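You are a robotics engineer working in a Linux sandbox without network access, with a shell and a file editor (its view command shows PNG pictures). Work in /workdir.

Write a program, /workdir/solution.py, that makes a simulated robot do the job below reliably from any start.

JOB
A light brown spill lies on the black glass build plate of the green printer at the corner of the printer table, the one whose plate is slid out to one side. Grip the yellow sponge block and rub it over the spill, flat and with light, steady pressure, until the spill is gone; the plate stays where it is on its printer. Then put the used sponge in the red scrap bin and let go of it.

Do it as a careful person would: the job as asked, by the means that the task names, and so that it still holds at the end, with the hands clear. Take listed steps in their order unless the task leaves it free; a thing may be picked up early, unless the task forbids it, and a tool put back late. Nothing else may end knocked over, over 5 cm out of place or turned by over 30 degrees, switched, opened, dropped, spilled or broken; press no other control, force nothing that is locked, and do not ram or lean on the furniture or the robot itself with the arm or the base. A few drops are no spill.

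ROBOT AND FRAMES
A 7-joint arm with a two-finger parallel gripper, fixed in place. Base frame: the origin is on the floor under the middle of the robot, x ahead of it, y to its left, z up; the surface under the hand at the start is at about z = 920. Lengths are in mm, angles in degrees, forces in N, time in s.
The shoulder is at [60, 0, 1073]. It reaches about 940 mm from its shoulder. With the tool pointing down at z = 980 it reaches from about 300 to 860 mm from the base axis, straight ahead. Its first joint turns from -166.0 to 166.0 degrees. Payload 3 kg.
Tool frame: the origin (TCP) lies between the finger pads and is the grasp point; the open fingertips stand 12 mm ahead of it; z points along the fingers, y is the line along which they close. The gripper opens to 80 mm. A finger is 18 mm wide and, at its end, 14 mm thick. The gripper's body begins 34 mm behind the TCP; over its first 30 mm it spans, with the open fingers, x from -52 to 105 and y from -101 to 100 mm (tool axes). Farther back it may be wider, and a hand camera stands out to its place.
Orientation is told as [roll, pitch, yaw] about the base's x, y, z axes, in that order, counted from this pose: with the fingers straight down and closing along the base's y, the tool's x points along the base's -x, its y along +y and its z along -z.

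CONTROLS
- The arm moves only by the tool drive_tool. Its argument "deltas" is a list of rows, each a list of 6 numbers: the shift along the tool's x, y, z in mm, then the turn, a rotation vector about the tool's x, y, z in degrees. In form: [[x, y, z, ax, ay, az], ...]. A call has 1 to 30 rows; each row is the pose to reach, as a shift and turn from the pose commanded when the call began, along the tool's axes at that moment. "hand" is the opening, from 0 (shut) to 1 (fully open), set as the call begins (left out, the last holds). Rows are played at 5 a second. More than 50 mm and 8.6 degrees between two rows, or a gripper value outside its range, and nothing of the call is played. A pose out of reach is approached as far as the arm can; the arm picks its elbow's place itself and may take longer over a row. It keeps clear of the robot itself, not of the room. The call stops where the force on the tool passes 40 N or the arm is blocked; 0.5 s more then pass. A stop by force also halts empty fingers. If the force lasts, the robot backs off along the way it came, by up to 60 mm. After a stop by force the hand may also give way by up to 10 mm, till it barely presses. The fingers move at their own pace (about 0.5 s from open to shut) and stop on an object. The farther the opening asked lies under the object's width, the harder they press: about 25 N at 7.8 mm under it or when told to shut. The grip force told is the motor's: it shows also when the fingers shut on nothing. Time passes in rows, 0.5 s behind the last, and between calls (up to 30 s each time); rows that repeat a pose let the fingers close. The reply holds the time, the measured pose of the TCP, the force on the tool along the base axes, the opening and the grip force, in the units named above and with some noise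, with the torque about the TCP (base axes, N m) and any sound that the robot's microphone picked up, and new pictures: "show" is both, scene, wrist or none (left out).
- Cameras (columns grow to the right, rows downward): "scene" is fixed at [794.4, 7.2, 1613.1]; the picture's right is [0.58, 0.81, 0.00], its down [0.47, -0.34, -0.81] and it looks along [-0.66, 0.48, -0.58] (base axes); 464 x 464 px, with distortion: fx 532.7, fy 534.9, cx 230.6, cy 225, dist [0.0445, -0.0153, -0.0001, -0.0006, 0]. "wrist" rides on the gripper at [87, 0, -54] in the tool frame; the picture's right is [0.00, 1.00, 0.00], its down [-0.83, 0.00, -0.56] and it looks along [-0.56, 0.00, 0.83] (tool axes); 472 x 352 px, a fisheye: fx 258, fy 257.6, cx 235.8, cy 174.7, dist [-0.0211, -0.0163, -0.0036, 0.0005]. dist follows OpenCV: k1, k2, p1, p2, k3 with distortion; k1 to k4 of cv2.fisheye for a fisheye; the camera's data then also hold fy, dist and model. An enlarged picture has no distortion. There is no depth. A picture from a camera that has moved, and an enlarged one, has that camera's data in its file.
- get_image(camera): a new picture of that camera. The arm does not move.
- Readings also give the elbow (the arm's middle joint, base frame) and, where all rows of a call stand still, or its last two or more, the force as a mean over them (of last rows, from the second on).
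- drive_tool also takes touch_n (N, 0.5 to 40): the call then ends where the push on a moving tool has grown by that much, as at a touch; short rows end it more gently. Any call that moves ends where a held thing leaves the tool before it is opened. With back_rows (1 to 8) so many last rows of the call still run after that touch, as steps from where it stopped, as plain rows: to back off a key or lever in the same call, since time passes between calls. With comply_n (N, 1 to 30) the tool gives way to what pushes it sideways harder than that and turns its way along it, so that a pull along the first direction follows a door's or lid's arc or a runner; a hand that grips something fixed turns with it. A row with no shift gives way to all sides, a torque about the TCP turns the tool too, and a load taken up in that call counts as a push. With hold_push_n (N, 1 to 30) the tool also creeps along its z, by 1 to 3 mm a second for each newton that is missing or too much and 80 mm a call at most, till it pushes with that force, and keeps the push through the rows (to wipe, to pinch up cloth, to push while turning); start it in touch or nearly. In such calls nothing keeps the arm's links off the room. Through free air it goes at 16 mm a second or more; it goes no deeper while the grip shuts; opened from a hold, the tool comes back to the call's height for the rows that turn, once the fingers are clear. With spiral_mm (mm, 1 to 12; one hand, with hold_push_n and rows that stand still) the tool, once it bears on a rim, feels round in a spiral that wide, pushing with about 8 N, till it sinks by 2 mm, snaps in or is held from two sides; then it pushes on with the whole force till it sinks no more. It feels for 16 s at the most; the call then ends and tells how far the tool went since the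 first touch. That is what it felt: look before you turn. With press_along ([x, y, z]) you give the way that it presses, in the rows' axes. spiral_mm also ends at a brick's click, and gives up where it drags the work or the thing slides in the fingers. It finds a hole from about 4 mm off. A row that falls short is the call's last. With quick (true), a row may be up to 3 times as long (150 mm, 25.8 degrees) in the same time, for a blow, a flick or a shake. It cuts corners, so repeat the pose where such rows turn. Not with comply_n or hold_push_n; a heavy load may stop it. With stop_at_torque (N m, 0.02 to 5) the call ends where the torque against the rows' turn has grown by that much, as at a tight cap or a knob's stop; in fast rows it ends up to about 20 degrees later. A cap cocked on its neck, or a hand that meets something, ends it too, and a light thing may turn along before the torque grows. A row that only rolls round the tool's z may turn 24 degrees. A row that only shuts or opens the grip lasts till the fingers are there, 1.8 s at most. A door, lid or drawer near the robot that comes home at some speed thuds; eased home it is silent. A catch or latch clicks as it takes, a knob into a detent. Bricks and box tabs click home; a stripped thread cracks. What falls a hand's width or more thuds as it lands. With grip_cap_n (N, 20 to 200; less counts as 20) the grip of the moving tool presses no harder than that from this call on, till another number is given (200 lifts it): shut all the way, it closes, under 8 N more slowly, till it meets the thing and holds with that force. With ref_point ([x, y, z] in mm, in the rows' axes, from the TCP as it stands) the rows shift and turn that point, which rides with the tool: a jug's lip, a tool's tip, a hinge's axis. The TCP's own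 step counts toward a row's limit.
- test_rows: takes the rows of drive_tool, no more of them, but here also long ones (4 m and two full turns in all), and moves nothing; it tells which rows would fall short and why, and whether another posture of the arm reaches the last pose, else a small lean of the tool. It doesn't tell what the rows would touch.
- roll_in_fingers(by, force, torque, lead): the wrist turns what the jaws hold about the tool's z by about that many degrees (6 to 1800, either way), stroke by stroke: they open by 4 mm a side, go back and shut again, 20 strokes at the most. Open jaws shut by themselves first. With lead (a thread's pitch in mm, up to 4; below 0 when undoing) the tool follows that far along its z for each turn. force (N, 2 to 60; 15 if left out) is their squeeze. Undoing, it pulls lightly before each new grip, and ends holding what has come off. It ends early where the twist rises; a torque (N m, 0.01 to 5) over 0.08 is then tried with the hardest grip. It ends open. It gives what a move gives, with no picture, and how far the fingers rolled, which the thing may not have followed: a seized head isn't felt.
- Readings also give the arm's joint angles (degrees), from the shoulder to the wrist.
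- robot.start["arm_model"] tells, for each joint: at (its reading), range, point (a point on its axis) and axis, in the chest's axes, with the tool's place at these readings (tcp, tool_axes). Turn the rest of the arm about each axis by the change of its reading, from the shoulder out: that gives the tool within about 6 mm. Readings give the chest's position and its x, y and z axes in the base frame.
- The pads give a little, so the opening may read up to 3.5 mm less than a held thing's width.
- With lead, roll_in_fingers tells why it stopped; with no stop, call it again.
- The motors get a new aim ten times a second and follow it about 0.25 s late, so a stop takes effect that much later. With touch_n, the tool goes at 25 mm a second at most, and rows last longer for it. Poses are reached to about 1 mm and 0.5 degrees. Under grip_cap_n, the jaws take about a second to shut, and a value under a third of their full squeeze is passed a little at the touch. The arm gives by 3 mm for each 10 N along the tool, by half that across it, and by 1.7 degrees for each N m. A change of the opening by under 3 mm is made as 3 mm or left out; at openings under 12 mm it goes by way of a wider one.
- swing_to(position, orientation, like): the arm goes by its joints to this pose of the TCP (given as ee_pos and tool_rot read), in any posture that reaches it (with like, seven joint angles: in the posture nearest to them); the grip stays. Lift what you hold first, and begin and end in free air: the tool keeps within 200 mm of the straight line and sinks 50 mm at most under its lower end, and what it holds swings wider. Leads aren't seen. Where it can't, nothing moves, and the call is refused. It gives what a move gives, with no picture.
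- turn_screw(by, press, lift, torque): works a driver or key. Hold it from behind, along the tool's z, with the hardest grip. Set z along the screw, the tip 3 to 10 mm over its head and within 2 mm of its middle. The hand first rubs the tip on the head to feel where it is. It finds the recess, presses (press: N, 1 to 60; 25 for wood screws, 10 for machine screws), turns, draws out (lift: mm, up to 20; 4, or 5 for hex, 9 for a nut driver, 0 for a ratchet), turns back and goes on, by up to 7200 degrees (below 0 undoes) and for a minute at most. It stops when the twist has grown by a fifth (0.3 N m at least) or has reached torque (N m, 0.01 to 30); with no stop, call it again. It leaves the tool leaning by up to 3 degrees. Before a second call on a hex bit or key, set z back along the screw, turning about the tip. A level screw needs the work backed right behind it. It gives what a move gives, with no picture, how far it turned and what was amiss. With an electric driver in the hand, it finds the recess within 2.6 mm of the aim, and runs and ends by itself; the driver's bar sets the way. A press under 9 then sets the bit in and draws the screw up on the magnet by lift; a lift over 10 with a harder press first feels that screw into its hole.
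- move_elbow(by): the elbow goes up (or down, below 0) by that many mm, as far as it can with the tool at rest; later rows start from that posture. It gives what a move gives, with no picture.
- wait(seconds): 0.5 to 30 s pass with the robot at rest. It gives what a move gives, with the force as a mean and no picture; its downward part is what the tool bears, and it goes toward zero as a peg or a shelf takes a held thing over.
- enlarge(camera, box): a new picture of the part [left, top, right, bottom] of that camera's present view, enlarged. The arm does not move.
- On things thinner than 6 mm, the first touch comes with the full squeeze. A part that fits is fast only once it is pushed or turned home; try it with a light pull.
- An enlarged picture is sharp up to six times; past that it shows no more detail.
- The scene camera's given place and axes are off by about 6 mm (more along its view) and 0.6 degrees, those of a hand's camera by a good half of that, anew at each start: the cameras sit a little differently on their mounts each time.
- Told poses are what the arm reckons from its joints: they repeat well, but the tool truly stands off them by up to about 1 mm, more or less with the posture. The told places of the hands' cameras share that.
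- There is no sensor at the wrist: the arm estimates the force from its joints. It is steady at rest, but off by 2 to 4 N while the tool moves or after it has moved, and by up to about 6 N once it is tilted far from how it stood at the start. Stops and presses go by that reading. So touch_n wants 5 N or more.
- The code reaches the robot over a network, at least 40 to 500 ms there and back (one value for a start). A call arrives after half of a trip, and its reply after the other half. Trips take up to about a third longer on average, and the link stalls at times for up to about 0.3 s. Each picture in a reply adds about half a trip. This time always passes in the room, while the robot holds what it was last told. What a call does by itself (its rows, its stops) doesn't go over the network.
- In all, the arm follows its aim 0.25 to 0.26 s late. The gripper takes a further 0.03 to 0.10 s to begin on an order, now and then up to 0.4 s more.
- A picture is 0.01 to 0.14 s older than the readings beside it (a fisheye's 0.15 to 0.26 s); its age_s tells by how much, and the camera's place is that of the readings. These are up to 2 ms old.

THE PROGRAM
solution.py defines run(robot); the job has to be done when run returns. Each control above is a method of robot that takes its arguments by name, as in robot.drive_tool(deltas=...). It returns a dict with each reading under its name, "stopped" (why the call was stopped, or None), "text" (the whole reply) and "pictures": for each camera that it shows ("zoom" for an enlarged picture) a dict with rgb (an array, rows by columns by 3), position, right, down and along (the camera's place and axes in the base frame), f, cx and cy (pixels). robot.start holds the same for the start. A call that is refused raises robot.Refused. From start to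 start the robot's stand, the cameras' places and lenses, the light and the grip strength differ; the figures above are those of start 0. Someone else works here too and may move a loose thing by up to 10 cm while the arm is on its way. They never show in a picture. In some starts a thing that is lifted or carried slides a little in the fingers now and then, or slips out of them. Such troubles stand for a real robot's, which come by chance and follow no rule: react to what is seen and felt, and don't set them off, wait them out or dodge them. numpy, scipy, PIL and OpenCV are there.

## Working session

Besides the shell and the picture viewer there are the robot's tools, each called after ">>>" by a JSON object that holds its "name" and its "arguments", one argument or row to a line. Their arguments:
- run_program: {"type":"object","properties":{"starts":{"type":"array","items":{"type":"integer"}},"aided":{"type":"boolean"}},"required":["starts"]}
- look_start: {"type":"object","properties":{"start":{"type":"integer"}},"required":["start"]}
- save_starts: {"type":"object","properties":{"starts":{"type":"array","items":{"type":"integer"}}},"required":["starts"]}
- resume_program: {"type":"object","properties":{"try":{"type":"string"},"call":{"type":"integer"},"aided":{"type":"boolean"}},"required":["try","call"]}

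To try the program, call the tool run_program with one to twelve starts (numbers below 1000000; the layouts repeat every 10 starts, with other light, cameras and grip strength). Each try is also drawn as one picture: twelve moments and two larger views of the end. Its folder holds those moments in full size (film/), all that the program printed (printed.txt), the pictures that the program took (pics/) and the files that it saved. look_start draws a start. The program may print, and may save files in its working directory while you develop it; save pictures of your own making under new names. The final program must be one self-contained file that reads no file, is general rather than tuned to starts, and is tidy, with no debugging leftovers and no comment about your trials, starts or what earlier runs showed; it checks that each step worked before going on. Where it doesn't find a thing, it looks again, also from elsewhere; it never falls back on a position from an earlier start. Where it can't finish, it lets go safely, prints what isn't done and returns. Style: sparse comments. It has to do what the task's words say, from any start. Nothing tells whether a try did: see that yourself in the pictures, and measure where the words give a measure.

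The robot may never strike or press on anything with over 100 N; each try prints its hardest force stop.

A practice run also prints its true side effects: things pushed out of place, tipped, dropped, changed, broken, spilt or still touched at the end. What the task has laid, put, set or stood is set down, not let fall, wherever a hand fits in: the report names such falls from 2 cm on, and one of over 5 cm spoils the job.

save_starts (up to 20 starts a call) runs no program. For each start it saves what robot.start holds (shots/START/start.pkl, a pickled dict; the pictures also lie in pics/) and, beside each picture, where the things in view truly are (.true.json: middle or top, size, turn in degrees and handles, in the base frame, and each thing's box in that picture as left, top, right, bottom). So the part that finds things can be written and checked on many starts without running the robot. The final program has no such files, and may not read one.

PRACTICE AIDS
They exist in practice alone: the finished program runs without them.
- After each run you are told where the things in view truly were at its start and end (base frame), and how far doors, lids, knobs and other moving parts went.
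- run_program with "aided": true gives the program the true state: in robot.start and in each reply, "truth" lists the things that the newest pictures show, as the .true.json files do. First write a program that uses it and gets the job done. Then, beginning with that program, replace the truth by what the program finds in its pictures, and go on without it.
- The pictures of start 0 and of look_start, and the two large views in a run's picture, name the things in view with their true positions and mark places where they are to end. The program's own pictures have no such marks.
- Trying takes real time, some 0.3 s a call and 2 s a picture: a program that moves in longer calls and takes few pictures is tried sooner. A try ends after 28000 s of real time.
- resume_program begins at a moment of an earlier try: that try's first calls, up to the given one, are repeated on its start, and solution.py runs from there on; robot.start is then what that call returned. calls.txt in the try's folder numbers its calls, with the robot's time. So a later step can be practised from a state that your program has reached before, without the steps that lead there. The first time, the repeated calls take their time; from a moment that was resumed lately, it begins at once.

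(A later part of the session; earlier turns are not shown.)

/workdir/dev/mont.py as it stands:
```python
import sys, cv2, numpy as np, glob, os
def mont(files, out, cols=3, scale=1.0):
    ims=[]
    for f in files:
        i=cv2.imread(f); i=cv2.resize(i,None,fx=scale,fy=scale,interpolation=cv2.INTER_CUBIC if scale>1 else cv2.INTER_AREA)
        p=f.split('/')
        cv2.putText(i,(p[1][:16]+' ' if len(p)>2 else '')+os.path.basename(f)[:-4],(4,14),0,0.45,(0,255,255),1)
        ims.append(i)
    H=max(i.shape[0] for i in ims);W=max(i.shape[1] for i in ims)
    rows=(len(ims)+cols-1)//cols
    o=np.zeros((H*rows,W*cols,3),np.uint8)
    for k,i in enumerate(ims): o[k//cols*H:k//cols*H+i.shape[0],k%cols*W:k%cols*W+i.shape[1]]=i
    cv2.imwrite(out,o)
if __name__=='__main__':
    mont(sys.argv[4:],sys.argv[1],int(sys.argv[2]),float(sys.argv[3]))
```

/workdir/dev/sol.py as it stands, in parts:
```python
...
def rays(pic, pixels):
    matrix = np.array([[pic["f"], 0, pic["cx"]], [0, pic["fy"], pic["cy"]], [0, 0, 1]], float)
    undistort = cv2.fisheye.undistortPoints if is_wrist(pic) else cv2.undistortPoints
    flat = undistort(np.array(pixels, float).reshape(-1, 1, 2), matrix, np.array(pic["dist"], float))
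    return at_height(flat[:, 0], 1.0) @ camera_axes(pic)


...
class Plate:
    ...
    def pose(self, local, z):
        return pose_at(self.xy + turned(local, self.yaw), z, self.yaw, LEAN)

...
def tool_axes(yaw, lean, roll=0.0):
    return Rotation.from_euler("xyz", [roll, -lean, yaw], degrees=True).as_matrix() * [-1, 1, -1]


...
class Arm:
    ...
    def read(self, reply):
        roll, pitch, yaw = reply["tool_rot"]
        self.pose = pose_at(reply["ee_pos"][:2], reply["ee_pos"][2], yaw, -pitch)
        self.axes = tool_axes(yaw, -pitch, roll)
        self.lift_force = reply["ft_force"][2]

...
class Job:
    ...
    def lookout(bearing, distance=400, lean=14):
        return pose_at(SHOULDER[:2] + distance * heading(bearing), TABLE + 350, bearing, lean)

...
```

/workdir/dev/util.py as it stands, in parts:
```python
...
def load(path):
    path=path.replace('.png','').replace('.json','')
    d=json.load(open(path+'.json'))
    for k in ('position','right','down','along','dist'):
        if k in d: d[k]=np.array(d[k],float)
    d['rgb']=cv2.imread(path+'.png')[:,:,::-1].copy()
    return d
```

View /tmp/m.png

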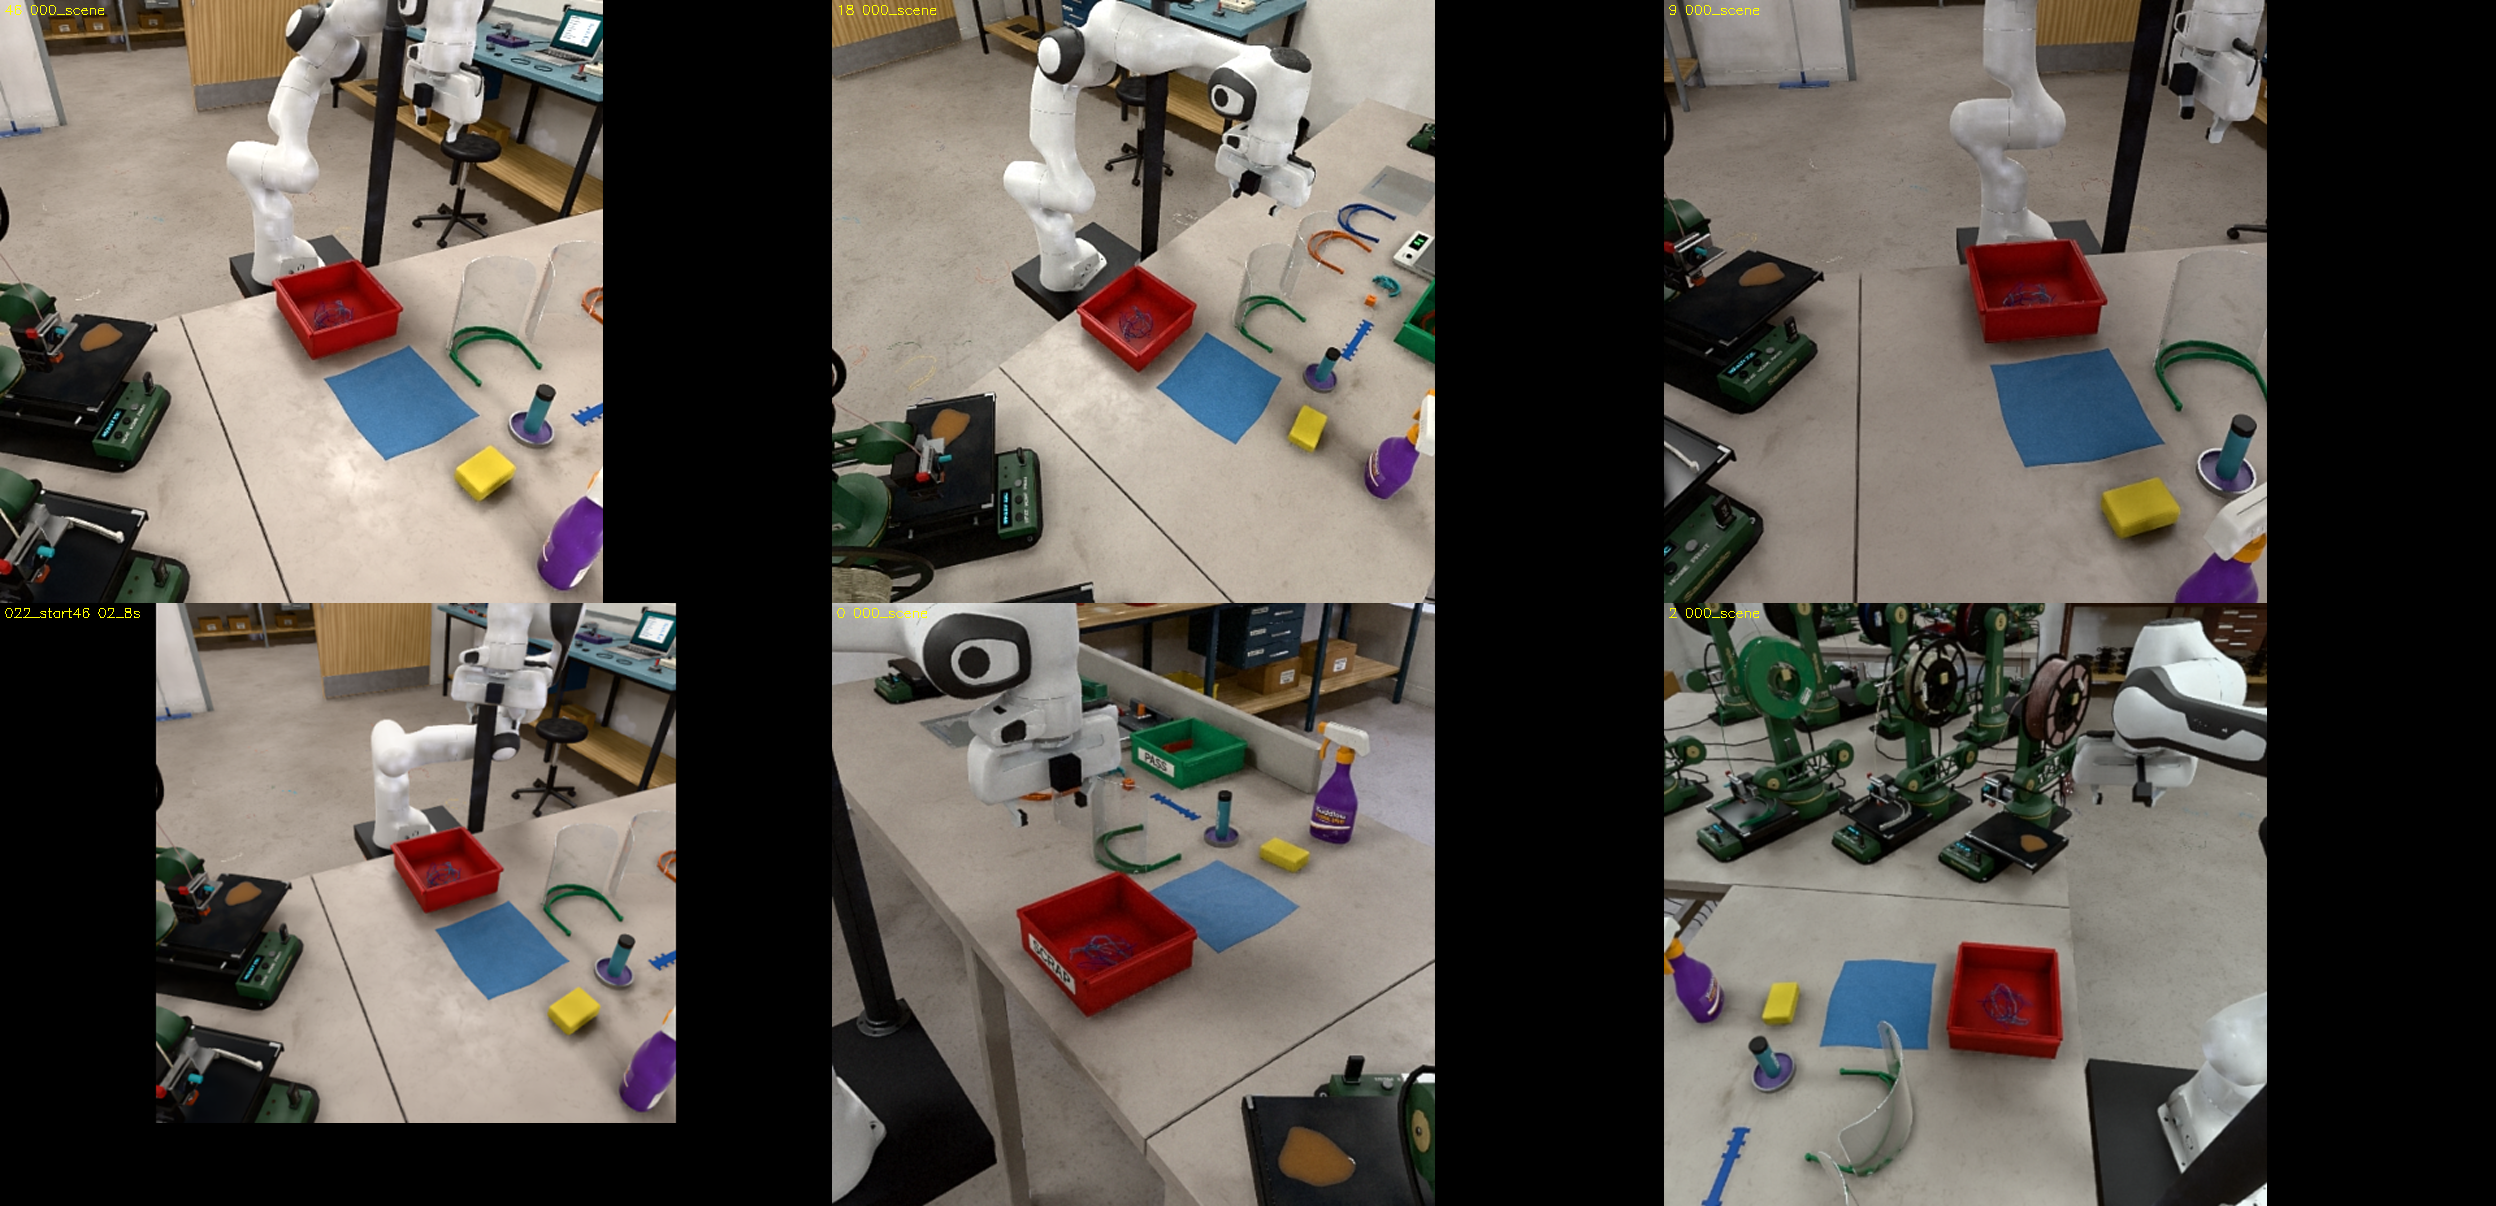

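```bash
cd /workdir; cat dev/util.py; python3 - <<'E'
import pickle,glob,json
import numpy as np
for p in sorted(glob.glob('shots/*/start.pkl'),key=lambda s:int(s.split('/')[1])):
    s=pickle.load(open(p,'rb'))
    c=s['pictures']['scene']
    print(p.split('/')[1], np.round(c['position']), np.round(c['along'],2), round(c['f']))
s=pickle.load(open('shots/46/start.pkl','rb'))
print({k:v for k,v in s.items() if k not in('pictures',)})
E
```

```text
import json, cv2, numpy as np
def load(path):
    path=path.replace('.png','').replace('.json','')
    d=json.load(open(path+'.json'))
    for k in ('position','right','down','along','dist'):
        if k in d: d[k]=np.array(d[k],float)
    d['rgb']=cv2.imread(path+'.png')[:,:,::-1].copy()
    return d
0 [ 794.    7. 1613.] [-0.66  0.48 -0.58] 533
1 [-181.  962. 1621.] [ 0.49 -0.56 -0.67] 422
2 [-359.  428. 1684.] [ 0.74  0.09 -0.67] 347
3 [ 353. 1289. 1575.] [-0.13 -0.8  -0.59] 450
4 [ 647. 1195. 1521.] [-0.37 -0.77 -0.51] 382
5 [ 816.  -61. 1591.] [-0.64  0.52 -0.57] 496
6 [ 781.  444. 1838.] [-0.55  0.03 -0.83] 413
7 [  46. 1100. 1652.] [ 0.26 -0.66 -0.7 ] 420
8 [ 955.  159. 1577.] [-0.77  0.28 -0.57] 538
9 [ 328. 1307. 1578.] [-0.1  -0.8  -0.59] 472
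10 [ 689.  -41. 2119.] [-0.41  0.4  -0.82] 616
11 [ 975.  650. 1706.] [-0.7  -0.22 -0.68] 367
12 [ 926. -270. 1853.] [-0.57  0.56 -0.6 ] 632
13 [  39. 1209. 1641.] [ 0.2  -0.7  -0.68] 428
14 [ 862.  191. 1759.] [-0.6   0.23 -0.76] 489
15 [-319.  392. 1723.] [ 0.68  0.14 -0.72] 356
16 [ 281. 1385. 2011.] [-0.01 -0.66 -0.75] 632
17 [ 446. 1218. 1586.] [-0.13 -0.78 -0.61] 444
18 [ 672.  883. 1798.] [-0.49 -0.47 -0.73] 356
19 [ 467. 1265. 1580.] [-0.26 -0.77 -0.58] 409
46 [ 515. 1221. 1626.] [-0.32 -0.73 -0.6 ] 400
100 [  32. 1007. 1828.] [ 0.19 -0.51 -0.84] 390
101 [1045.  537. 1672.] [-0.75 -0.11 -0.65] 393
102 [ 611.  -54. 1744.] [-0.41  0.55 -0.73] 430
103 [-419.  912. 1527.] [ 0.71 -0.43 -0.55] 405
104 [ 836.  -51. 1607.] [-0.62  0.52 -0.59] 478
105 [ 607. 1028. 1741.] [-0.38 -0.6  -0.7 ] 373
106 [ 330. 1057. 1828.] [-0.08 -0.56 -0.82] 454
107 [ 814. -113. 1555.] [-0.59  0.61 -0.53] 448
108 [ 714.  114. 1804.] [-0.53  0.29 -0.8 ] 472
109 [ 699.  879. 1811.] [-0.54 -0.41 -0.73] 347
110 [ 103. 1187. 1690.] [ 0.14 -0.68 -0.72] 424
111 [ 790. 1119. 1536.] [-0.53 -0.69 -0.5 ] 372
112 [ -96.  982. 1716.] [ 0.32 -0.57 -0.76] 399
113 [ 465. 1245. 1610.] [-0.26 -0.75 -0.6 ] 408
114 [ 756. -132. 1583.] [-0.53  0.65 -0.55] 426
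115 [ 553. 1120. 1675.] [-0.31 -0.69 -0.66] 388
116 [-341. 1007. 1550.] [ 0.59 -0.55 -0.59] 445
117 [ 881. 1726. 2025.] [-0.33 -0.75 -0.57] 632
118 [ 192. 1072. 1758.] [ 0.1  -0.61 -0.78] 418
119 [ 629. 1525. 1764.] [-0.31 -0.77 -0.56] 604
{'stopped': None, 'text': 'time: 0.0\nee_pos: [-141.9, 385.4, 1276.0]\ntool_rot: [0.0, -0.1, 0.0]\nft_force: [0.0, 0.0, 0.0]\ntorque: [0.0, 0.0, 0.0]\ngripper_width: 79.9\ngrip_force: 0.0\njoint angles: [39.2, -44.2, 49.7, 108.2, 32.8, 101.8, 87.0]\nelbow: [-121.2, -65.9, 1337.0]\nchest position: [-0.0, -0.1, 1073.0]\nchest axes: [[1.0, 0.0, 0.0], [0.0, 1.0, 0.0], [0.0, 0.0, 1.0]]', 'time': 0.0, 'ee_pos': [-141.9, 385.4, 1276.0], 'tool_rot': [0.0, -0.1, 0.0], 'ft_force': [0.0, 0.0, 0.0], 'torque': [0.0, 0.0, 0.0], 'gripper_width': 79.9, 'grip_force': 0.0, 'joint angles': [39.2, -44.2, 49.7, 108.2, 32.8, 101.8, 87.0], 'elbow': [-121.2, -65.9, 1337.0], 'chest position': [-0.0, -0.1, 1073.0], 'chest axes': [[1.0, 0.0, 0.0], [0.0, 1.0, 0.0], [0.0, 0.0, 1.0]], 'arm_model': {'at': [39.23, -44.17, 49.73, 108.17, 32.84, 101.76, 86.98], 'range': [[-164.0, 164.0], [-99.0, 99.0], [-164.0, 164.0], [6.0, 174.0], [-164.0, 164.0], [-33.0, 179.0], [-209.0, 119.0]], 'point': [[60.0, 0.0, 0.0], [60.0, 0.0, 0.0], [-110.6, -139.3, 226.7], [-120.7, -66.3, 263.8], [-146.6, 297.3, 410.1], [-146.6, 297.3, 410.1], [-141.9, 385.2, 303.1]], 'axis': [[0.0, 0.0, 1.0], [-0.6324, 0.7746, 0.0], [-0.5398, -0.4407, 0.7172], [-0.8327, 0.1547, -0.5317], [0.0511, 0.9776, 0.2043], [-0.9986, 0.0524, -0.0009], [0.0009, 0.0005, -1.0]], 'slides': [False, False, False, False, False, False, False], 'tcp': [-141.8, 385.3, 203.1], 'tool_axes': [[-1.0, -0.0004, -0.0009], [-0.0004, 1.0, 0.0005], [0.0009, 0.0005, -1.0]]}}
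```

```bash
cd /workdir; L=""; for s in 3 4 7 13 16 17 19 46 110 111 113 115 116 117 119 103; do L="$L shots/$s/pics/000_scene.png"; done; python3 dev/mont.py /tmp/m.png 4 1 $L
```

```text
(no output)
```

View /tmp/m.png

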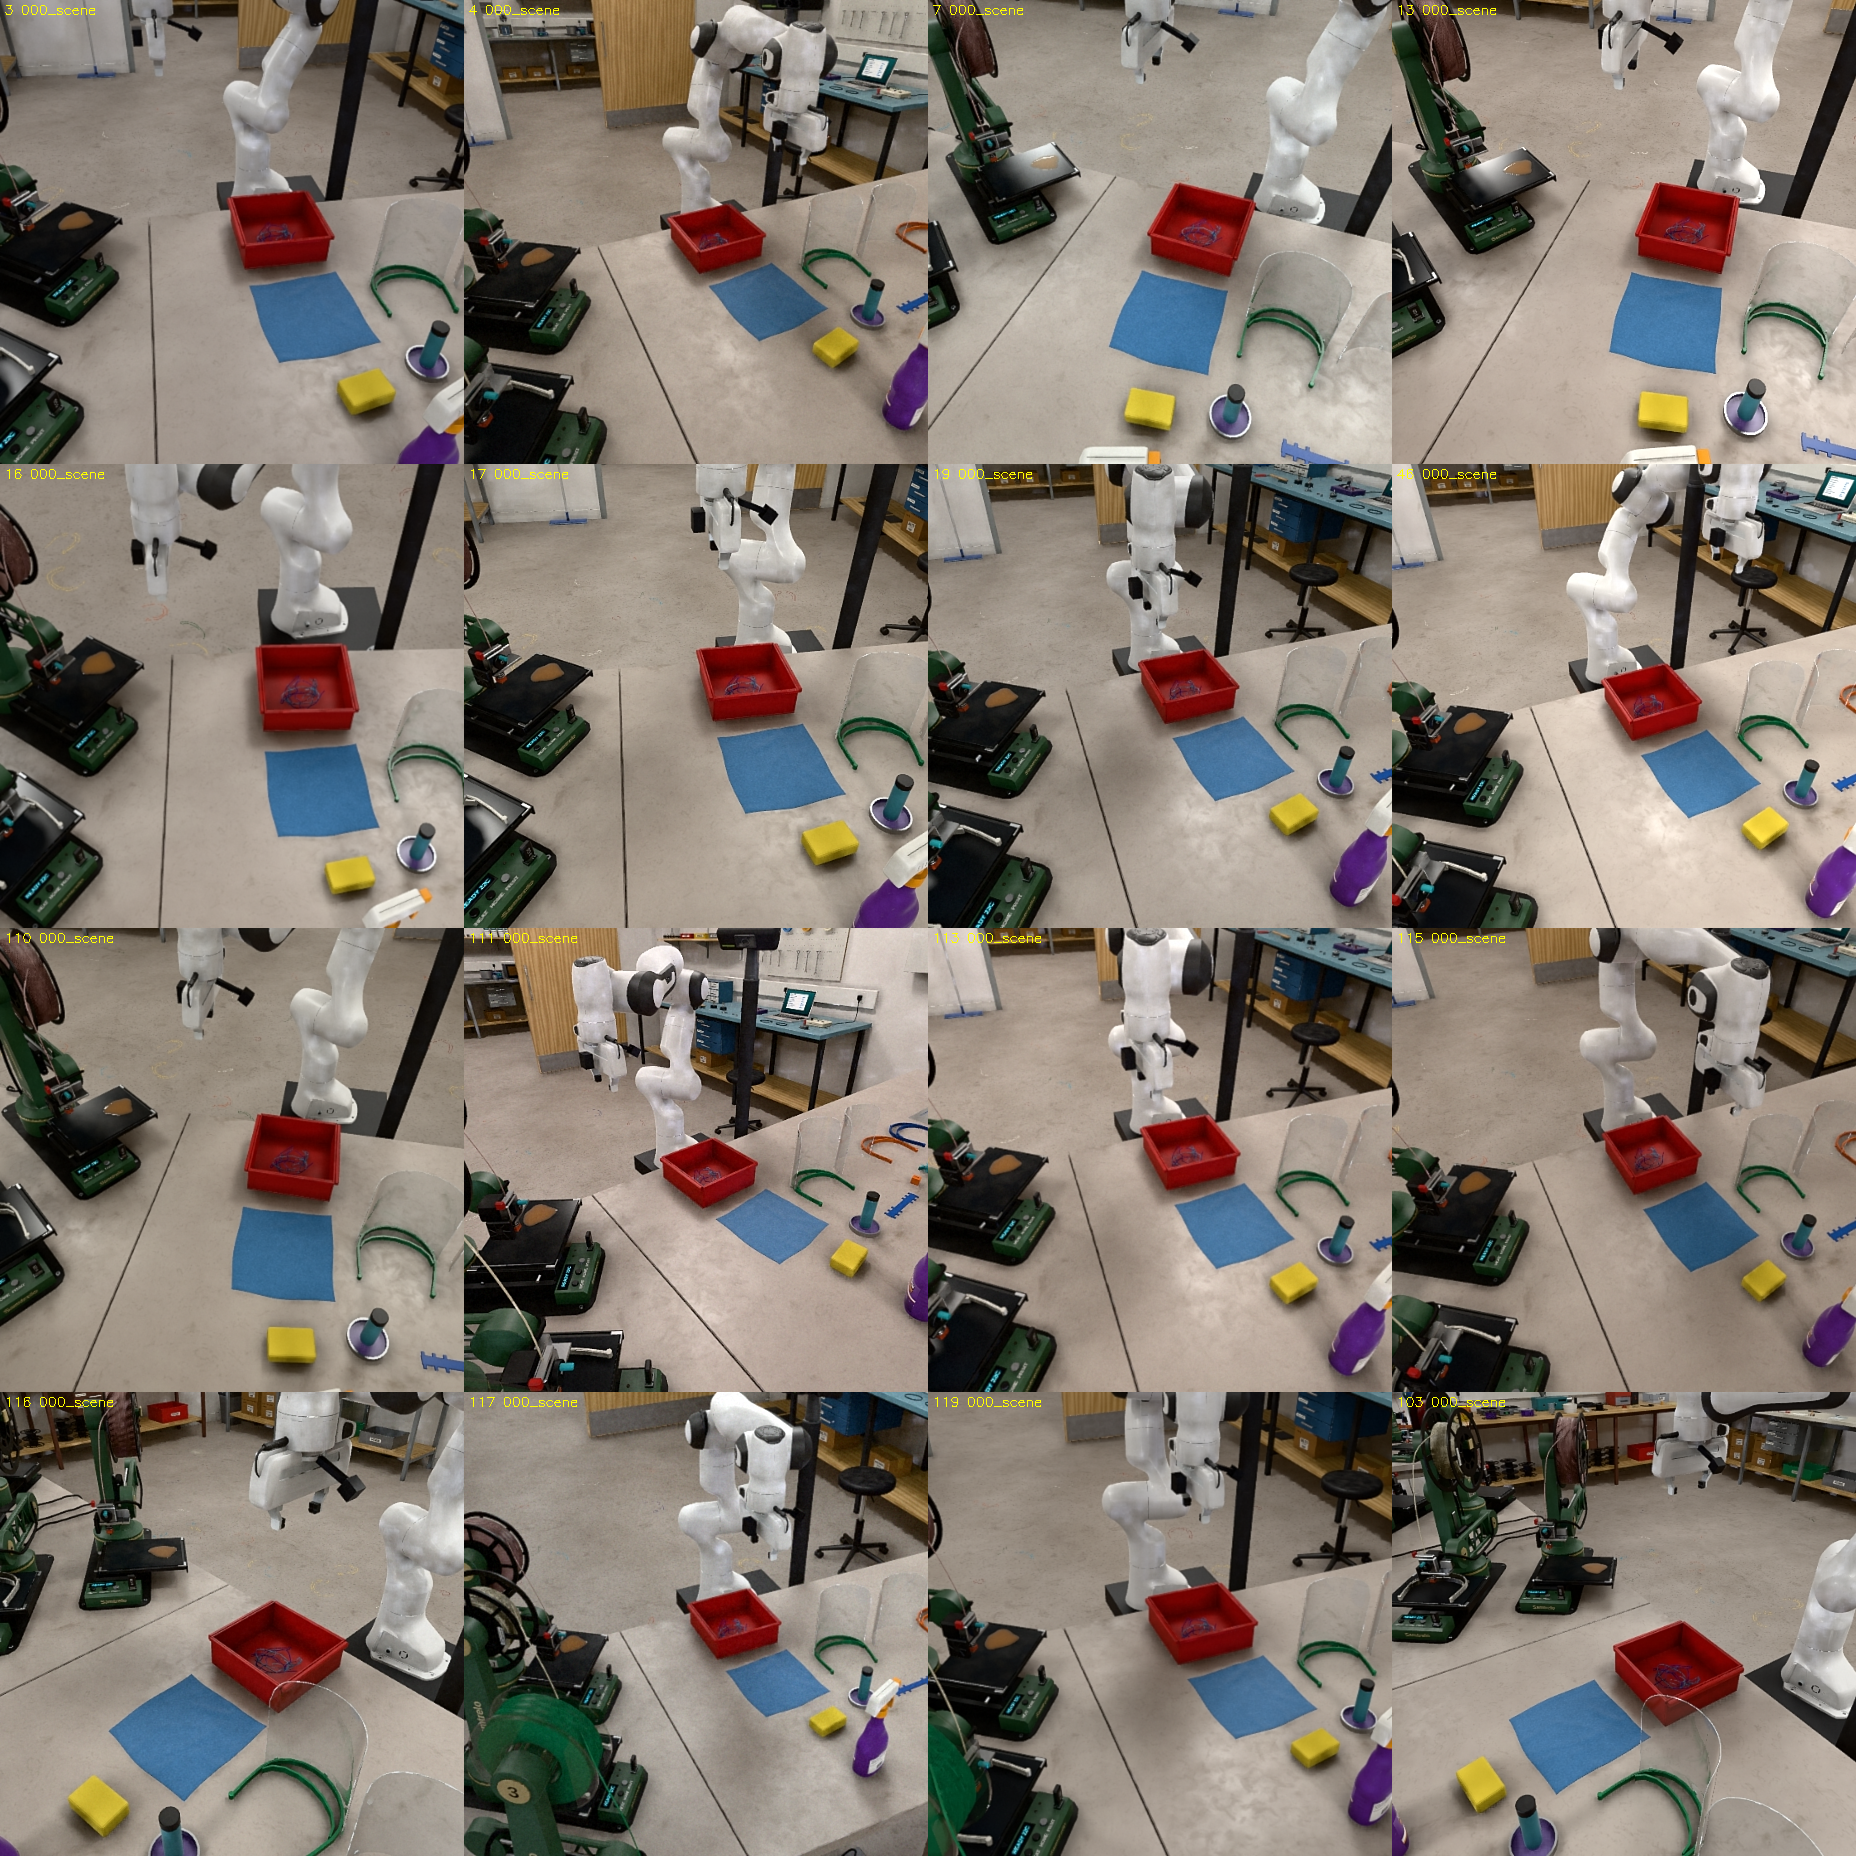

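```bash
cd /workdir; cat > /tmp/a.py <<'E'
import sys; sys.path.insert(0,'dev')
from sol import *
from util import load
obs={111:[(280,190),(287,57)],110:[(395,202),(455,12)],3:[(335,195),(363,5)],46:[(289,196),(302,26)],13:[(401,205),(456,30)],16:[(391,175),(444,5)],113:[(294,180),(310,10)]}
A=[];b=[]
for s,px in obs.items():
    p=load(f'shots/{s}/pics/000_scene'); 
    for d in rays(p,px):
        n=np.array([-d[1],d[0]]); n/=np.linalg.norm(n); A.append(n); b.append(n@p['position'][:2])
xy=np.linalg.lstsq(np.array(A),np.array(b),rcond=None)[0]; print(xy,(np.array(A)@xy-b).round())
p=load('shots/111/pics/000_scene')
for px in [(287,57),(285,22),(285,0)]:
    d=rays(p,[px])[0]; t=np.linalg.norm(xy-p['position'][:2])/np.linalg.norm(d[:2]); print(px,p['position']+t*d)
E
python3 /tmp/a.py
```

```text
[-162.52492461  176.04702145] [ 11.   2.  21.  -5.  -1. -10.  10.  -4.   3. -13.  11.  25. -21. -28.]
(287, 57) [-164.14615078  177.68683457 1405.32681913]
(285, 22) [-154.32124128  167.83498782 1503.24174457]
(285, 0) [-151.19550045  164.74320895 1560.61871562]
```

```bash
cd /workdir; cat dev/sol.py > solution.py; cat >> solution.py <<'E'


def run(robot):
    arm = Arm(robot)
    def show(tag, r):
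        print(tag, r["time"], r["ee_pos"], r["tool_rot"], r["joint angles"], r["elbow"], r["ft_force"], r["stopped"], [l for l in r["text"].split("\n") if "row" in l or "elbow " in l])
    for k in range(8):
        d = np.array([40, 0, 0]) @ arm.axes
        r = robot.drive_tool(deltas=[[*(d / 2), 0, 0, 0], [*d, 0, 0, 0]])
        arm.read(r); show(k, r)
    for b in (90, 55):
        p = Job.lookout(b)
        try:
            r = robot.swing_to(position=p[:3].tolist(), orientation=[0, -p[4], p[3]], like=[b, -25, 0, 115, 0, 85, 0])
            show(b, r)
        except robot.Refused as e:
            print(b, "refused", e)
E
```

```text
(no output)
```

>>> {"name": "run_program", "arguments": {
  "starts": [46]
}}

```text
start 46: the program ran to its end; ended at 12 s after 10 calls; force stops 0; side effects: none; picture: runs/027_start46/film.png
truly, at the start (base frame, mm): sponge middle [60.0, 890.0, 934.0]; scrap bin top [100.0, 460.0, 924.0], turned 0.0 degrees; curved visor middle [-133.0, 628.0, 1010.0], turned -4.0 degrees; curved visor middle [-308.0, 648.0, 1010.0], turned 3.0 degrees; scrap bin middle [100.0, 460.0, 955.0], turned 0.0 degrees; filament tangle middle [101.0, 455.0, 931.0], turned 47.0 degrees; headband middle [-130.0, 669.0, 926.0], turned -4.0 degrees
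truly, at the end (base frame, mm): sponge middle [60.0, 890.0, 934.0]; scrap bin top [100.0, 460.0, 924.0], turned 0.0 degrees; curved visor middle [-133.0, 628.0, 1010.0], turned -4.0 degrees; scrap bin middle [100.0, 460.0, 955.0], turned 0.0 degrees; filament tangle middle [101.0, 455.0, 931.0], turned 47.0 degrees; curved visor middle [-308.0, 648.0, 1010.0], turned 3.0 degrees; headband middle [-130.0, 669.0, 926.0], turned -4.0 degrees
0 2.2 [-102.2, 385.0, 1275.9] [0.0, 0.1, 0.1] [0.3, -77.9, 41.2, 106.0, 58.0, 130.6, 56.7] [-235.9, 53.0, 1200.1] [1.6, -0.6, 0.3] None []
1 4.2 [-61.3, 385.2, 1276.2] [0.0, 0.0, 0.0] [-17.3, -87.9, 32.6, 105.9, 63.7, 143.1, 42.3] [-225.8, 136.0, 1154.1] [2.0, -0.3, 0.9] None []
2 5.5 [-59.1, 385.5, 1276.1] [0.0, 0.0, 0.0] [-17.4, -87.8, 32.7, 106.0, 63.5, 142.9, 42.0] [-224.9, 136.1, 1154.8] [1.6, -0.7, 0.4] None ["out of reach, approached as far as the arm can: row 1 (row 1: the arm would meet the robot's body; short by 18.0 mm and 0.0 degrees)"]
3 6.6 [-59.2, 385.5, 1276.1] [0.0, 0.0, 0.0] [-17.4, -87.8, 32.7, 106.0, 63.5, 142.9, 42.0] [-225.0, 135.9, 1154.1] [1.6, -0.7, 0.6] None ["out of reach, approached as far as the arm can: row 1 (row 1: the arm would meet the robot's body; short by 20.0 mm and 0.0 degrees)"]
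4 7.7 [-59.2, 385.5, 1276.1] [0.0, 0.0, 0.0] [-17.4, -87.8, 32.7, 106.0, 63.5, 142.9, 42.0] [-225.0, 135.9, 1154.1] [1.7, -0.7, 0.5] None ["out of reach, approached as far as the arm can: row 1 (row 1: the arm would meet the robot's body; short by 20.0 mm and 0.0 degrees)"]
5 8.9 [-59.2, 385.5, 1276.1] [0.0, 0.0, 0.0] [-17.4, -87.8, 32.7, 106.0, 63.5, 142.9, 42.0] [-225.0, 135.9, 1154.1] [1.6, -0.7, 0.6] None ["out of reach, approached as far as the arm can: row 1 (row 1: the arm would meet the robot's body; short by 20.0 mm and 0.0 degrees)"]
6 10.1 [-59.2, 385.5, 1276.1] [0.0, 0.0, 0.0] [-17.4, -87.8, 32.7, 106.0, 63.5, 142.9, 42.0] [-225.0, 135.9, 1154.1] [1.6, -0.7, 0.6] None ["out of reach, approached as far as the arm can: row 1 (row 1: the arm would meet the robot's body; short by 20.0 mm and 0.0 degrees)"]
7 11.2 [-59.2, 385.5, 1276.1] [0.0, 0.0, 0.0] [-17.4, -87.8, 32.7, 106.0, 63.5, 142.9, 42.0] [-225.0, 135.9, 1154.1] [1.6, -0.5, 0.5] None ["out of reach, approached as far as the arm can: row 1 (row 1: the arm would meet the robot's body; short by 20.0 mm and 0.0 degrees)"]
90 refused it found no way there; nothing moved
55 refused it found no way there; nothing moved
```

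>>> {"name": "save_starts", "arguments": {
  "starts": [120,121,122,123,124,125,126,127,129,130,131,132,133,134,135,136,137,138,139,140]
}}

```text
shots/120: start.pkl, pics/000_scene.true.json, pics/000_wrist.true.json
shots/121: start.pkl, pics/000_scene.true.json, pics/000_wrist.true.json
shots/122: start.pkl, pics/000_scene.true.json, pics/000_wrist.true.json
shots/123: start.pkl, pics/000_scene.true.json, pics/000_wrist.true.json
shots/124: start.pkl, pics/000_scene.true.json, pics/000_wrist.true.json
shots/125: start.pkl, pics/000_scene.true.json, pics/000_wrist.true.json
shots/126: start.pkl, pics/000_scene.true.json, pics/000_wrist.true.json
shots/127: start.pkl, pics/000_scene.true.json, pics/000_wrist.true.json
shots/129: start.pkl, pics/000_scene.true.json, pics/000_wrist.true.json
shots/130: start.pkl, pics/000_scene.true.json, pics/000_wrist.true.json
shots/131: start.pkl, pics/000_scene.true.json, pics/000_wrist.true.json
shots/132: start.pkl, pics/000_scene.true.json, pics/000_wrist.true.json
shots/133: start.pkl, pics/000_scene.true.json, pics/000_wrist.true.json
shots/134: start.pkl, pics/000_scene.true.json, pics/000_wrist.true.json
shots/135: start.pkl, pics/000_scene.true.json, pics/000_wrist.true.json
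shots/136: start.pkl, pics/000_scene.true.json, pics/000_wrist.true.json
shots/137: start.pkl, pics/000_scene.true.json, pics/000_wrist.true.json
shots/138: start.pkl, pics/000_scene.true.json, pics/000_wrist.true.json
shots/139: start.pkl, pics/000_scene.true.json, pics/000_wrist.true.json
shots/140: start.pkl, pics/000_scene.true.json, pics/000_wrist.true.json
```

```bash
cd /workdir; cat dev/sol.py > solution.py; cat >> solution.py <<'E'


def run(robot):
    arm = Arm(robot)
    def show(tag, r):
        print(tag, r["time"], r["ee_pos"], r["tool_rot"], r["joint angles"], r["elbow"], r["ft_force"], r["stopped"], [l for l in r["text"].split("\n") if "row" in l or "elbow " in l])
    def test(*offs, n=8):
        rows = [arm.pose]
        for o in offs:
            rows += list(np.linspace(rows[-1], rows[-1] + o, n + 1)[1:])
        deltas = [[*((row[:3] - arm.pose[:3]) @ arm.axes),
                   *Rotation.from_matrix(arm.axes.T @ tool_axes(*row[3:])).as_rotvec(degrees=True)] for row in rows[1:]]
        r = robot.test_rows(deltas=np.array(deltas).tolist())
        print(offs, n, {k: v for k, v in r.items() if k != "pictures"})
    test([300, 0, 0, 0, 0])
    test([300, 0, 0, 0, 0], n=2)
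    test([300, 0, 0, 0, 0], n=6)
    test([0, 150, 0, 0, 0], [300, 0, 0, 0, 0])
    test([0, 0, -100, 0, 0], [300, 0, 0, 0, 0])
    test([0, 0, 100, 0, 0], [300, 0, 0, 0, 0])
    test([200, 150, -60, 0, 0], [100, 0, 0, 0, 0])
    test([0, 0, 0, 0, -25], [300, 0, 0, 0, 0], n=4)
    r = robot.move_elbow(by=80); show("elbow", r); print(r["text"]); arm.read(r)
    test([300, 0, 0, 0, 0])
    for b in (90, 55):
        p = Job.lookout(b)
        try:
            r = robot.swing_to(position=p[:3].tolist(), orientation=[0, -p[4], p[3]], like=[b, -25, 0, 115, 0, 85, 0])
            show(b, r)
        except robot.Refused as e:
            print(b, "refused", e)
E
python3 - <<'E'
import pickle,glob
import numpy as np
for n in range(120,141):
    try: s=pickle.load(open(f'/workdir/shots/{n}/start.pkl','rb'))
    except: continue
    print(n, np.round(s['ee_pos']), np.round(s['joint angles']), np.round(s['elbow']))
E
```

```text
120 [ 260.  362. 1239.] [ 58. -26.   2. 120.   1.  86.  60.] [  24.  -52. 1393.]
121 [ 456.  286. 1267.] [ 35. -12.   1. 103.   0.  89.  36.] [  72.   10. 1399.]
122 [ 280.  252. 1206.] [ 49. -41.   0. 136.   0.  85.  49.] [ -34. -108. 1367.]
123 [ 216.  498. 1248.] [ 72.  -7.   1. 100.   0.  86.  72.] [  73.   44. 1396.]
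124 [ -82.  426. 1202.] [ 78. -23.  26. 120.  10.  80. 100.] [  14.  -44. 1393.]
125 [ 403.  305. 1229.] [ 39. -18.   2. 115.   1.  83.  41.] [  43.  -11. 1399.]
126 [ -98.  434. 1263.] [ 80. -19.  25. 109.   8.  89. 103.] [  20.  -25. 1396.]
127 [ 392.  219. 1169.] [ 31. -29.   2. 133.   1.  76.  33.] [ -12.  -41. 1389.]
129 [ 437.  198. 1237.] [ 23. -24.   3. 119.   1.  85.  26.] [  10.  -16. 1395.]
130 [-122.  418. 1263.] [101. -18.  10. 110.   3.  88. 111.] [  50.  -24. 1399.]
131 [ -93.  476. 1197.] [ 71. -14.  33. 112.   8.  79. 102.] [  15.    8. 1396.]
132 [ 465.  287. 1258.] [ 35. -11.   0. 103.   0.  88.  35.] [  78.   13. 1399.]
133 [ 343.  335. 1207.] [ 48. -22.   2. 122.   1.  80.  49.] [  30.  -29. 1397.]
134 [ 228.  505. 1232.] [ 71.  -5.   1. 101.   0.  84.  71.] [  77.   51. 1395.]
135 [ 419.  361. 1274.] [42. -8.  2. 98.  0. 90. 45.] [  85.   27. 1397.]
136 [ 124.  414. 1269.] [ 76. -24.   4. 114.   2.  90.  80.] [  42.  -51. 1395.]
137 [ 264.  297. 1188.] [ 65. -37.  -7. 136.  -4.  81.  60.] [  17. -115. 1376.]
138 [ 212.  419. 1227.] [ 67. -20.   3. 117.   1.  83.  69.] [  43.  -29. 1398.]
139 [  -2.  458. 1200.] [ 42. -27.  45. 118.  19.  82.  81.] [ -48.  -19. 1381.]
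140 [ 301.  279. 1212.] [ 44. -34.   4. 131.   2.  84.  47.] [ -24.  -73. 1380.]
```

>>> {"name": "run_program", "arguments": {
  "starts": [46]
}}

```text
start 46: the program ran to its end; ended at 6 s after 12 calls; force stops 0; side effects: none; picture: runs/029_start46/film.png
truly, at the start (base frame, mm): sponge middle [60.0, 890.0, 934.0]; scrap bin top [100.0, 460.0, 924.0], turned 0.0 degrees; curved visor middle [-133.0, 628.0, 1010.0], turned -4.0 degrees; curved visor middle [-308.0, 648.0, 1010.0], turned 3.0 degrees; scrap bin middle [100.0, 460.0, 955.0], turned 0.0 degrees; filament tangle middle [101.0, 455.0, 931.0], turned 47.0 degrees; headband middle [-130.0, 669.0, 926.0], turned -4.0 degrees
truly, at the end (base frame, mm): sponge middle [60.0, 890.0, 934.0]; scrap bin top [100.0, 460.0, 924.0], turned 0.0 degrees; curved visor middle [-133.0, 628.0, 1010.0], turned -4.0 degrees; curved visor middle [-308.0, 648.0, 1010.0], turned 3.0 degrees; scrap bin middle [100.0, 460.0, 955.0], turned 0.0 degrees; filament tangle middle [101.0, 455.0, 931.0], turned 47.0 degrees; headband middle [-130.0, 669.0, 926.0], turned -4.0 degrees
grees; another posture of the arm reaches the last pose)"}
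([0, 0, 100, 0, 0], [300, 0, 0, 0, 0]) 8 {'stopped': None, 'text': "would fall short: row 4, 5, 6, 7, 8, 9, 10, 11, 12, 13, 14, 15, 16 (row 4: the arm would meet the robot's body; short by 11.0 mm and 0.0 degrees; another posture of the arm reaches the last pose)", 'would fall short': "row 4, 5, 6, 7, 8, 9, 10, 11, 12, 13, 14, 15, 16 (row 4: the arm would meet the robot's body; short by 11.0 mm and 0.0 degrees; another posture of the arm reaches the last pose)"}
([200, 150, -60, 0, 0], [100, 0, 0, 0, 0]) 8 {'stopped': None, 'text': "would fall short: row 4, 5, 6, 7, 8, 9, 10, 11, 12, 13, 14, 15, 16 (row 4: the arm would meet the robot's body; short by 31.0 mm and 0.0 degrees; another posture of the arm reaches the last pose)", 'would fall short': "row 4, 5, 6, 7, 8, 9, 10, 11, 12, 13, 14, 15, 16 (row 4: the arm would meet the robot's body; short by 31.0 mm and 0.0 degrees; another posture of the arm reaches the last pose)"}
([0, 0, 0, 0, -25], [300, 0, 0, 0, 0]) 4 {'stopped': None, 'text': "would fall short: row 3, 4, 5, 6, 7, 8 (row 3: the arm would meet the robot's body; short by 0.0 mm and 6.0 degrees; another posture of the arm reaches the last pose)", 'would fall short': "row 3, 4, 5, 6, 7, 8 (row 3: the arm would meet the robot's body; short by 0.0 mm and 6.0 degrees; another posture of the arm reaches the last pose)"}
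elbow 4.8 [-141.9, 385.4, 1276.0] [0.0, -0.1, 0.0] [39.2, -44.2, 49.7, 108.2, 32.8, 101.8, 87.0] [-121.2, -65.9, 1337.0] [0.1, -0.2, 0.1] None ['out of reach, approached as far as the arm can: row 1']
time: 4.8
ee_pos: [-141.9, 385.4, 1276.0]
tool_rot: [0.0, -0.1, 0.0]
ft_force: [0.1, -0.2, 0.1]
torque: [0.01, 0.01, 0.0]
gripper_width: 79.9
grip_force: 0.0
joint angles: [39.2, -44.2, 49.7, 108.2, 32.8, 101.8, 87.0]
elbow: [-121.2, -65.9, 1337.0]
out of reach, approached as far as the arm can: row 1
chest position: [-0.0, -0.1, 1073.0]
chest axes: [[1.0, 0.0, 0.0], [0.0, 1.0, 0.0], [0.0, 0.0, 1.0]]
([300, 0, 0, 0, 0],) 8 {'stopped': None, 'text': "would fall short: row 3, 4, 5, 6, 7, 8 (row 3: the arm would meet the robot's body; short by 32.0 mm and 0.0 degrees; another posture of the arm reaches the last pose)", 'would fall short': "row 3, 4, 5, 6, 7, 8 (row 3: the arm would meet the robot's body; short by 32.0 mm and 0.0 degrees; another posture of the arm reaches the last pose)"}
90 refused it found no way there; nothing moved
55 refused it found no way there; nothing moved
```

```bash
cd /workdir; cut -c1-200 runs/029_start46/printed.txt | head -12
```

```text
([300, 0, 0, 0, 0],) 8 {'stopped': None, 'text': "would fall short: row 3, 4, 5, 6, 7, 8 (row 3: the arm would meet the robot's body; short by 32.0 mm and 0.0 degrees; another posture of the arm reach
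([300, 0, 0, 0, 0],) 2 {'stopped': None, 'text': "would fall short: row 1, 2 (row 1: the arm would meet the robot's body; short by 69.0 mm and 0.0 degrees; another posture of the arm reaches the last 
([300, 0, 0, 0, 0],) 6 {'stopped': None, 'text': "would fall short: row 2, 3, 4, 5, 6 (row 2: the arm would meet the robot's body; short by 19.0 mm and 0.0 degrees; another posture of the arm reaches 
([0, 150, 0, 0, 0], [300, 0, 0, 0, 0]) 8 {'stopped': None, 'text': "would fall short: row 6, 7, 8, 9, 10, 11, 12, 13, 14, 15, 16 (row 6: the arm would meet the robot's body; short by 13.0 mm and 0.0 d
([0, 0, -100, 0, 0], [300, 0, 0, 0, 0]) 8 {'stopped': None, 'text': "would fall short: row 10, 11, 12, 13, 14, 15, 16 (row 10: the arm would meet the robot's body; short by 9.0 mm and 0.0 degrees; ano
([0, 0, 100, 0, 0], [300, 0, 0, 0, 0]) 8 {'stopped': None, 'text': "would fall short: row 4, 5, 6, 7, 8, 9, 10, 11, 12, 13, 14, 15, 16 (row 4: the arm would meet the robot's body; short by 11.0 mm and
([200, 150, -60, 0, 0], [100, 0, 0, 0, 0]) 8 {'stopped': None, 'text': "would fall short: row 4, 5, 6, 7, 8, 9, 10, 11, 12, 13, 14, 15, 16 (row 4: the arm would meet the robot's body; short by 31.0 mm
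([0, 0, 0, 0, -25], [300, 0, 0, 0, 0]) 4 {'stopped': None, 'text': "would fall short: row 3, 4, 5, 6, 7, 8 (row 3: the arm would meet the robot's body; short by 0.0 mm and 6.0 degrees; another posture
elbow 4.8 [-141.9, 385.4, 1276.0] [0.0, -0.1, 0.0] [39.2, -44.2, 49.7, 108.2, 32.8, 101.8, 87.0] [-121.2, -65.9, 1337.0] [0.1, -0.2, 0.1] None ['out of reach, approached as far as the arm can: row 1']
time: 4.8
ee_pos: [-141.9, 385.4, 1276.0]
tool_rot: [0.0, -0.1, 0.0]
```

```bash
cd /workdir; cat dev/sol.py > solution.py; cat >> solution.py <<'E'


def run(robot):
    arm = Arm(robot)
    def show(tag, r):
        print(tag, r["time"], r["ee_pos"], r["tool_rot"], r["joint angles"], r["elbow"], r["stopped"], [l for l in r["text"].split("\n") if "row" in l])
    def swing(p, like=None):
        try:
            r = robot.swing_to(position=list(map(float, p[:3])), orientation=[0, -float(p[4]), float(p[3])], **({"like": like} if like else {}))
            show(list(p), r); arm.read(r); return True
        except robot.Refused as e:
            print(list(p), "refused", e)
    def home():
        return swing(Job.lookout(90).round(), [90, -25, 0, 115, 0, 85, 0])
    tops = [([60, 250, 1800, 90, 80], [90, -5, 0, 30, 0, 105, 0]), ([-190, 0, 1800, 180, 80], None), ([-100, 200, 1800, 130, 80], None)]
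    if not any(swing(*t) for t in tops):
        rows = [[k * 40, 0, 0, 0, 0, 0] for k in range(1, 5)]
        r = robot.drive_tool(deltas=rows); show("back", r); arm.read(r)
        if not home():
            any(swing(*t) for t in tops)
    if not home():
        swing(*tops[0]); home()
E
```

```text
(no output)
```

>>> {"name": "run_program", "arguments": {
  "starts": [46]
}}

```text
start 46: the program ran to its end; ended at 8 s after 2 calls; force stops 0; side effects: none; picture: runs/030_start46/film.png
truly, at the start (base frame, mm): sponge middle [60.0, 890.0, 934.0]; scrap bin top [100.0, 460.0, 924.0], turned 0.0 degrees; curved visor middle [-133.0, 628.0, 1010.0], turned -4.0 degrees; curved visor middle [-308.0, 648.0, 1010.0], turned 3.0 degrees; scrap bin middle [100.0, 460.0, 955.0], turned 0.0 degrees; filament tangle middle [101.0, 455.0, 931.0], turned 47.0 degrees; headband middle [-130.0, 669.0, 926.0], turned -4.0 degrees
truly, at the end (base frame, mm): sponge middle [60.0, 890.0, 934.0]; scrap bin top [100.0, 460.0, 924.0], turned 0.0 degrees; scrap bin middle [100.0, 460.0, 955.0], turned 0.0 degrees; filament tangle middle [101.0, 455.0, 931.0], turned 47.0 degrees; curved visor middle [-133.0, 628.0, 1010.0], turned -4.0 degrees
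[60, 250, 1800, 90, 80] 5.1 [60.2, 249.6, 1800.3] [0.6, -80.0, 89.4] [61.6, -34.1, 4.3, 65.4, 26.5, 70.7, -11.3] [3.1, -93.0, 1381.1] None []
[np.float64(60.0), np.float64(400.0), np.float64(1270.0), np.float64(90.0), np.float64(14.0)] 8.0 [60.3, 399.9, 1269.9] [0.1, -14.1, 89.7] [87.2, -36.6, 1.9, 127.9, 1.5, 74.5, -1.1] [51.1, -121.9, 1376.0] None []
```

```bash
cd /workdir; python3 - <<'E'
s=open('solution.py').read()
s=s.replace('''    if not any(swing(*t) for t in tops):
''','''    r = robot.drive_tool(deltas=[[-20, 0, 0, 0, 0, 0], [-40, 0, 0, 0, 0, 0]]); show("hook", r); arm.read(r)
    home()
    if not any(swing(*t) for t in tops):
''')
open('solution.py','w').write(s)
E
```

```text
(no output)
```

>>> {"name": "run_program", "arguments": {
  "starts": [46]
}}

```text
start 46: the program ran to its end; ended at 10 s after 5 calls; force stops 0; side effects: none; picture: runs/031_start46/film.png
truly, at the start (base frame, mm): sponge middle [60.0, 890.0, 934.0]; scrap bin top [100.0, 460.0, 924.0], turned 0.0 degrees; curved visor middle [-133.0, 628.0, 1010.0], turned -4.0 degrees; curved visor middle [-308.0, 648.0, 1010.0], turned 3.0 degrees; scrap bin middle [100.0, 460.0, 955.0], turned 0.0 degrees; filament tangle middle [101.0, 455.0, 931.0], turned 47.0 degrees; headband middle [-130.0, 669.0, 926.0], turned -4.0 degrees
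truly, at the end (base frame, mm): sponge middle [60.0, 890.0, 934.0]; scrap bin top [100.0, 460.0, 924.0], turned 0.0 degrees; scrap bin middle [100.0, 460.0, 955.0], turned 0.0 degrees; filament tangle middle [101.0, 455.0, 931.0], turned 47.0 degrees; curved visor middle [-133.0, 628.0, 1010.0], turned -4.0 degrees
hook 2.2 [-102.2, 385.0, 1275.9] [0.0, 0.1, 0.1] [0.3, -77.9, 41.2, 106.0, 58.0, 130.6, 56.7] [-235.9, 53.0, 1200.1] None []
[np.float64(60.0), np.float64(400.0), np.float64(1270.0), np.float64(90.0), np.float64(14.0)] refused it found no way there; nothing moved
[60, 250, 1800, 90, 80] refused it found no way there; nothing moved
[-190, 0, 1800, 180, 80] 7.1 [-190.1, -0.2, 1799.6] [0.6, -80.0, 179.6] [99.6, -36.5, 5.6, 62.4, 74.7, 90.1, -24.3] [72.1, -121.9, 1376.0] None []
[np.float64(60.0), np.float64(400.0), np.float64(1270.0), np.float64(90.0), np.float64(14.0)] 10.2 [60.2, 400.2, 1270.0] [0.2, -13.8, 89.8] [87.5, -36.3, 1.7, 127.6, 1.5, 74.9, -1.1] [52.0, -120.1, 1376.0] None []
```

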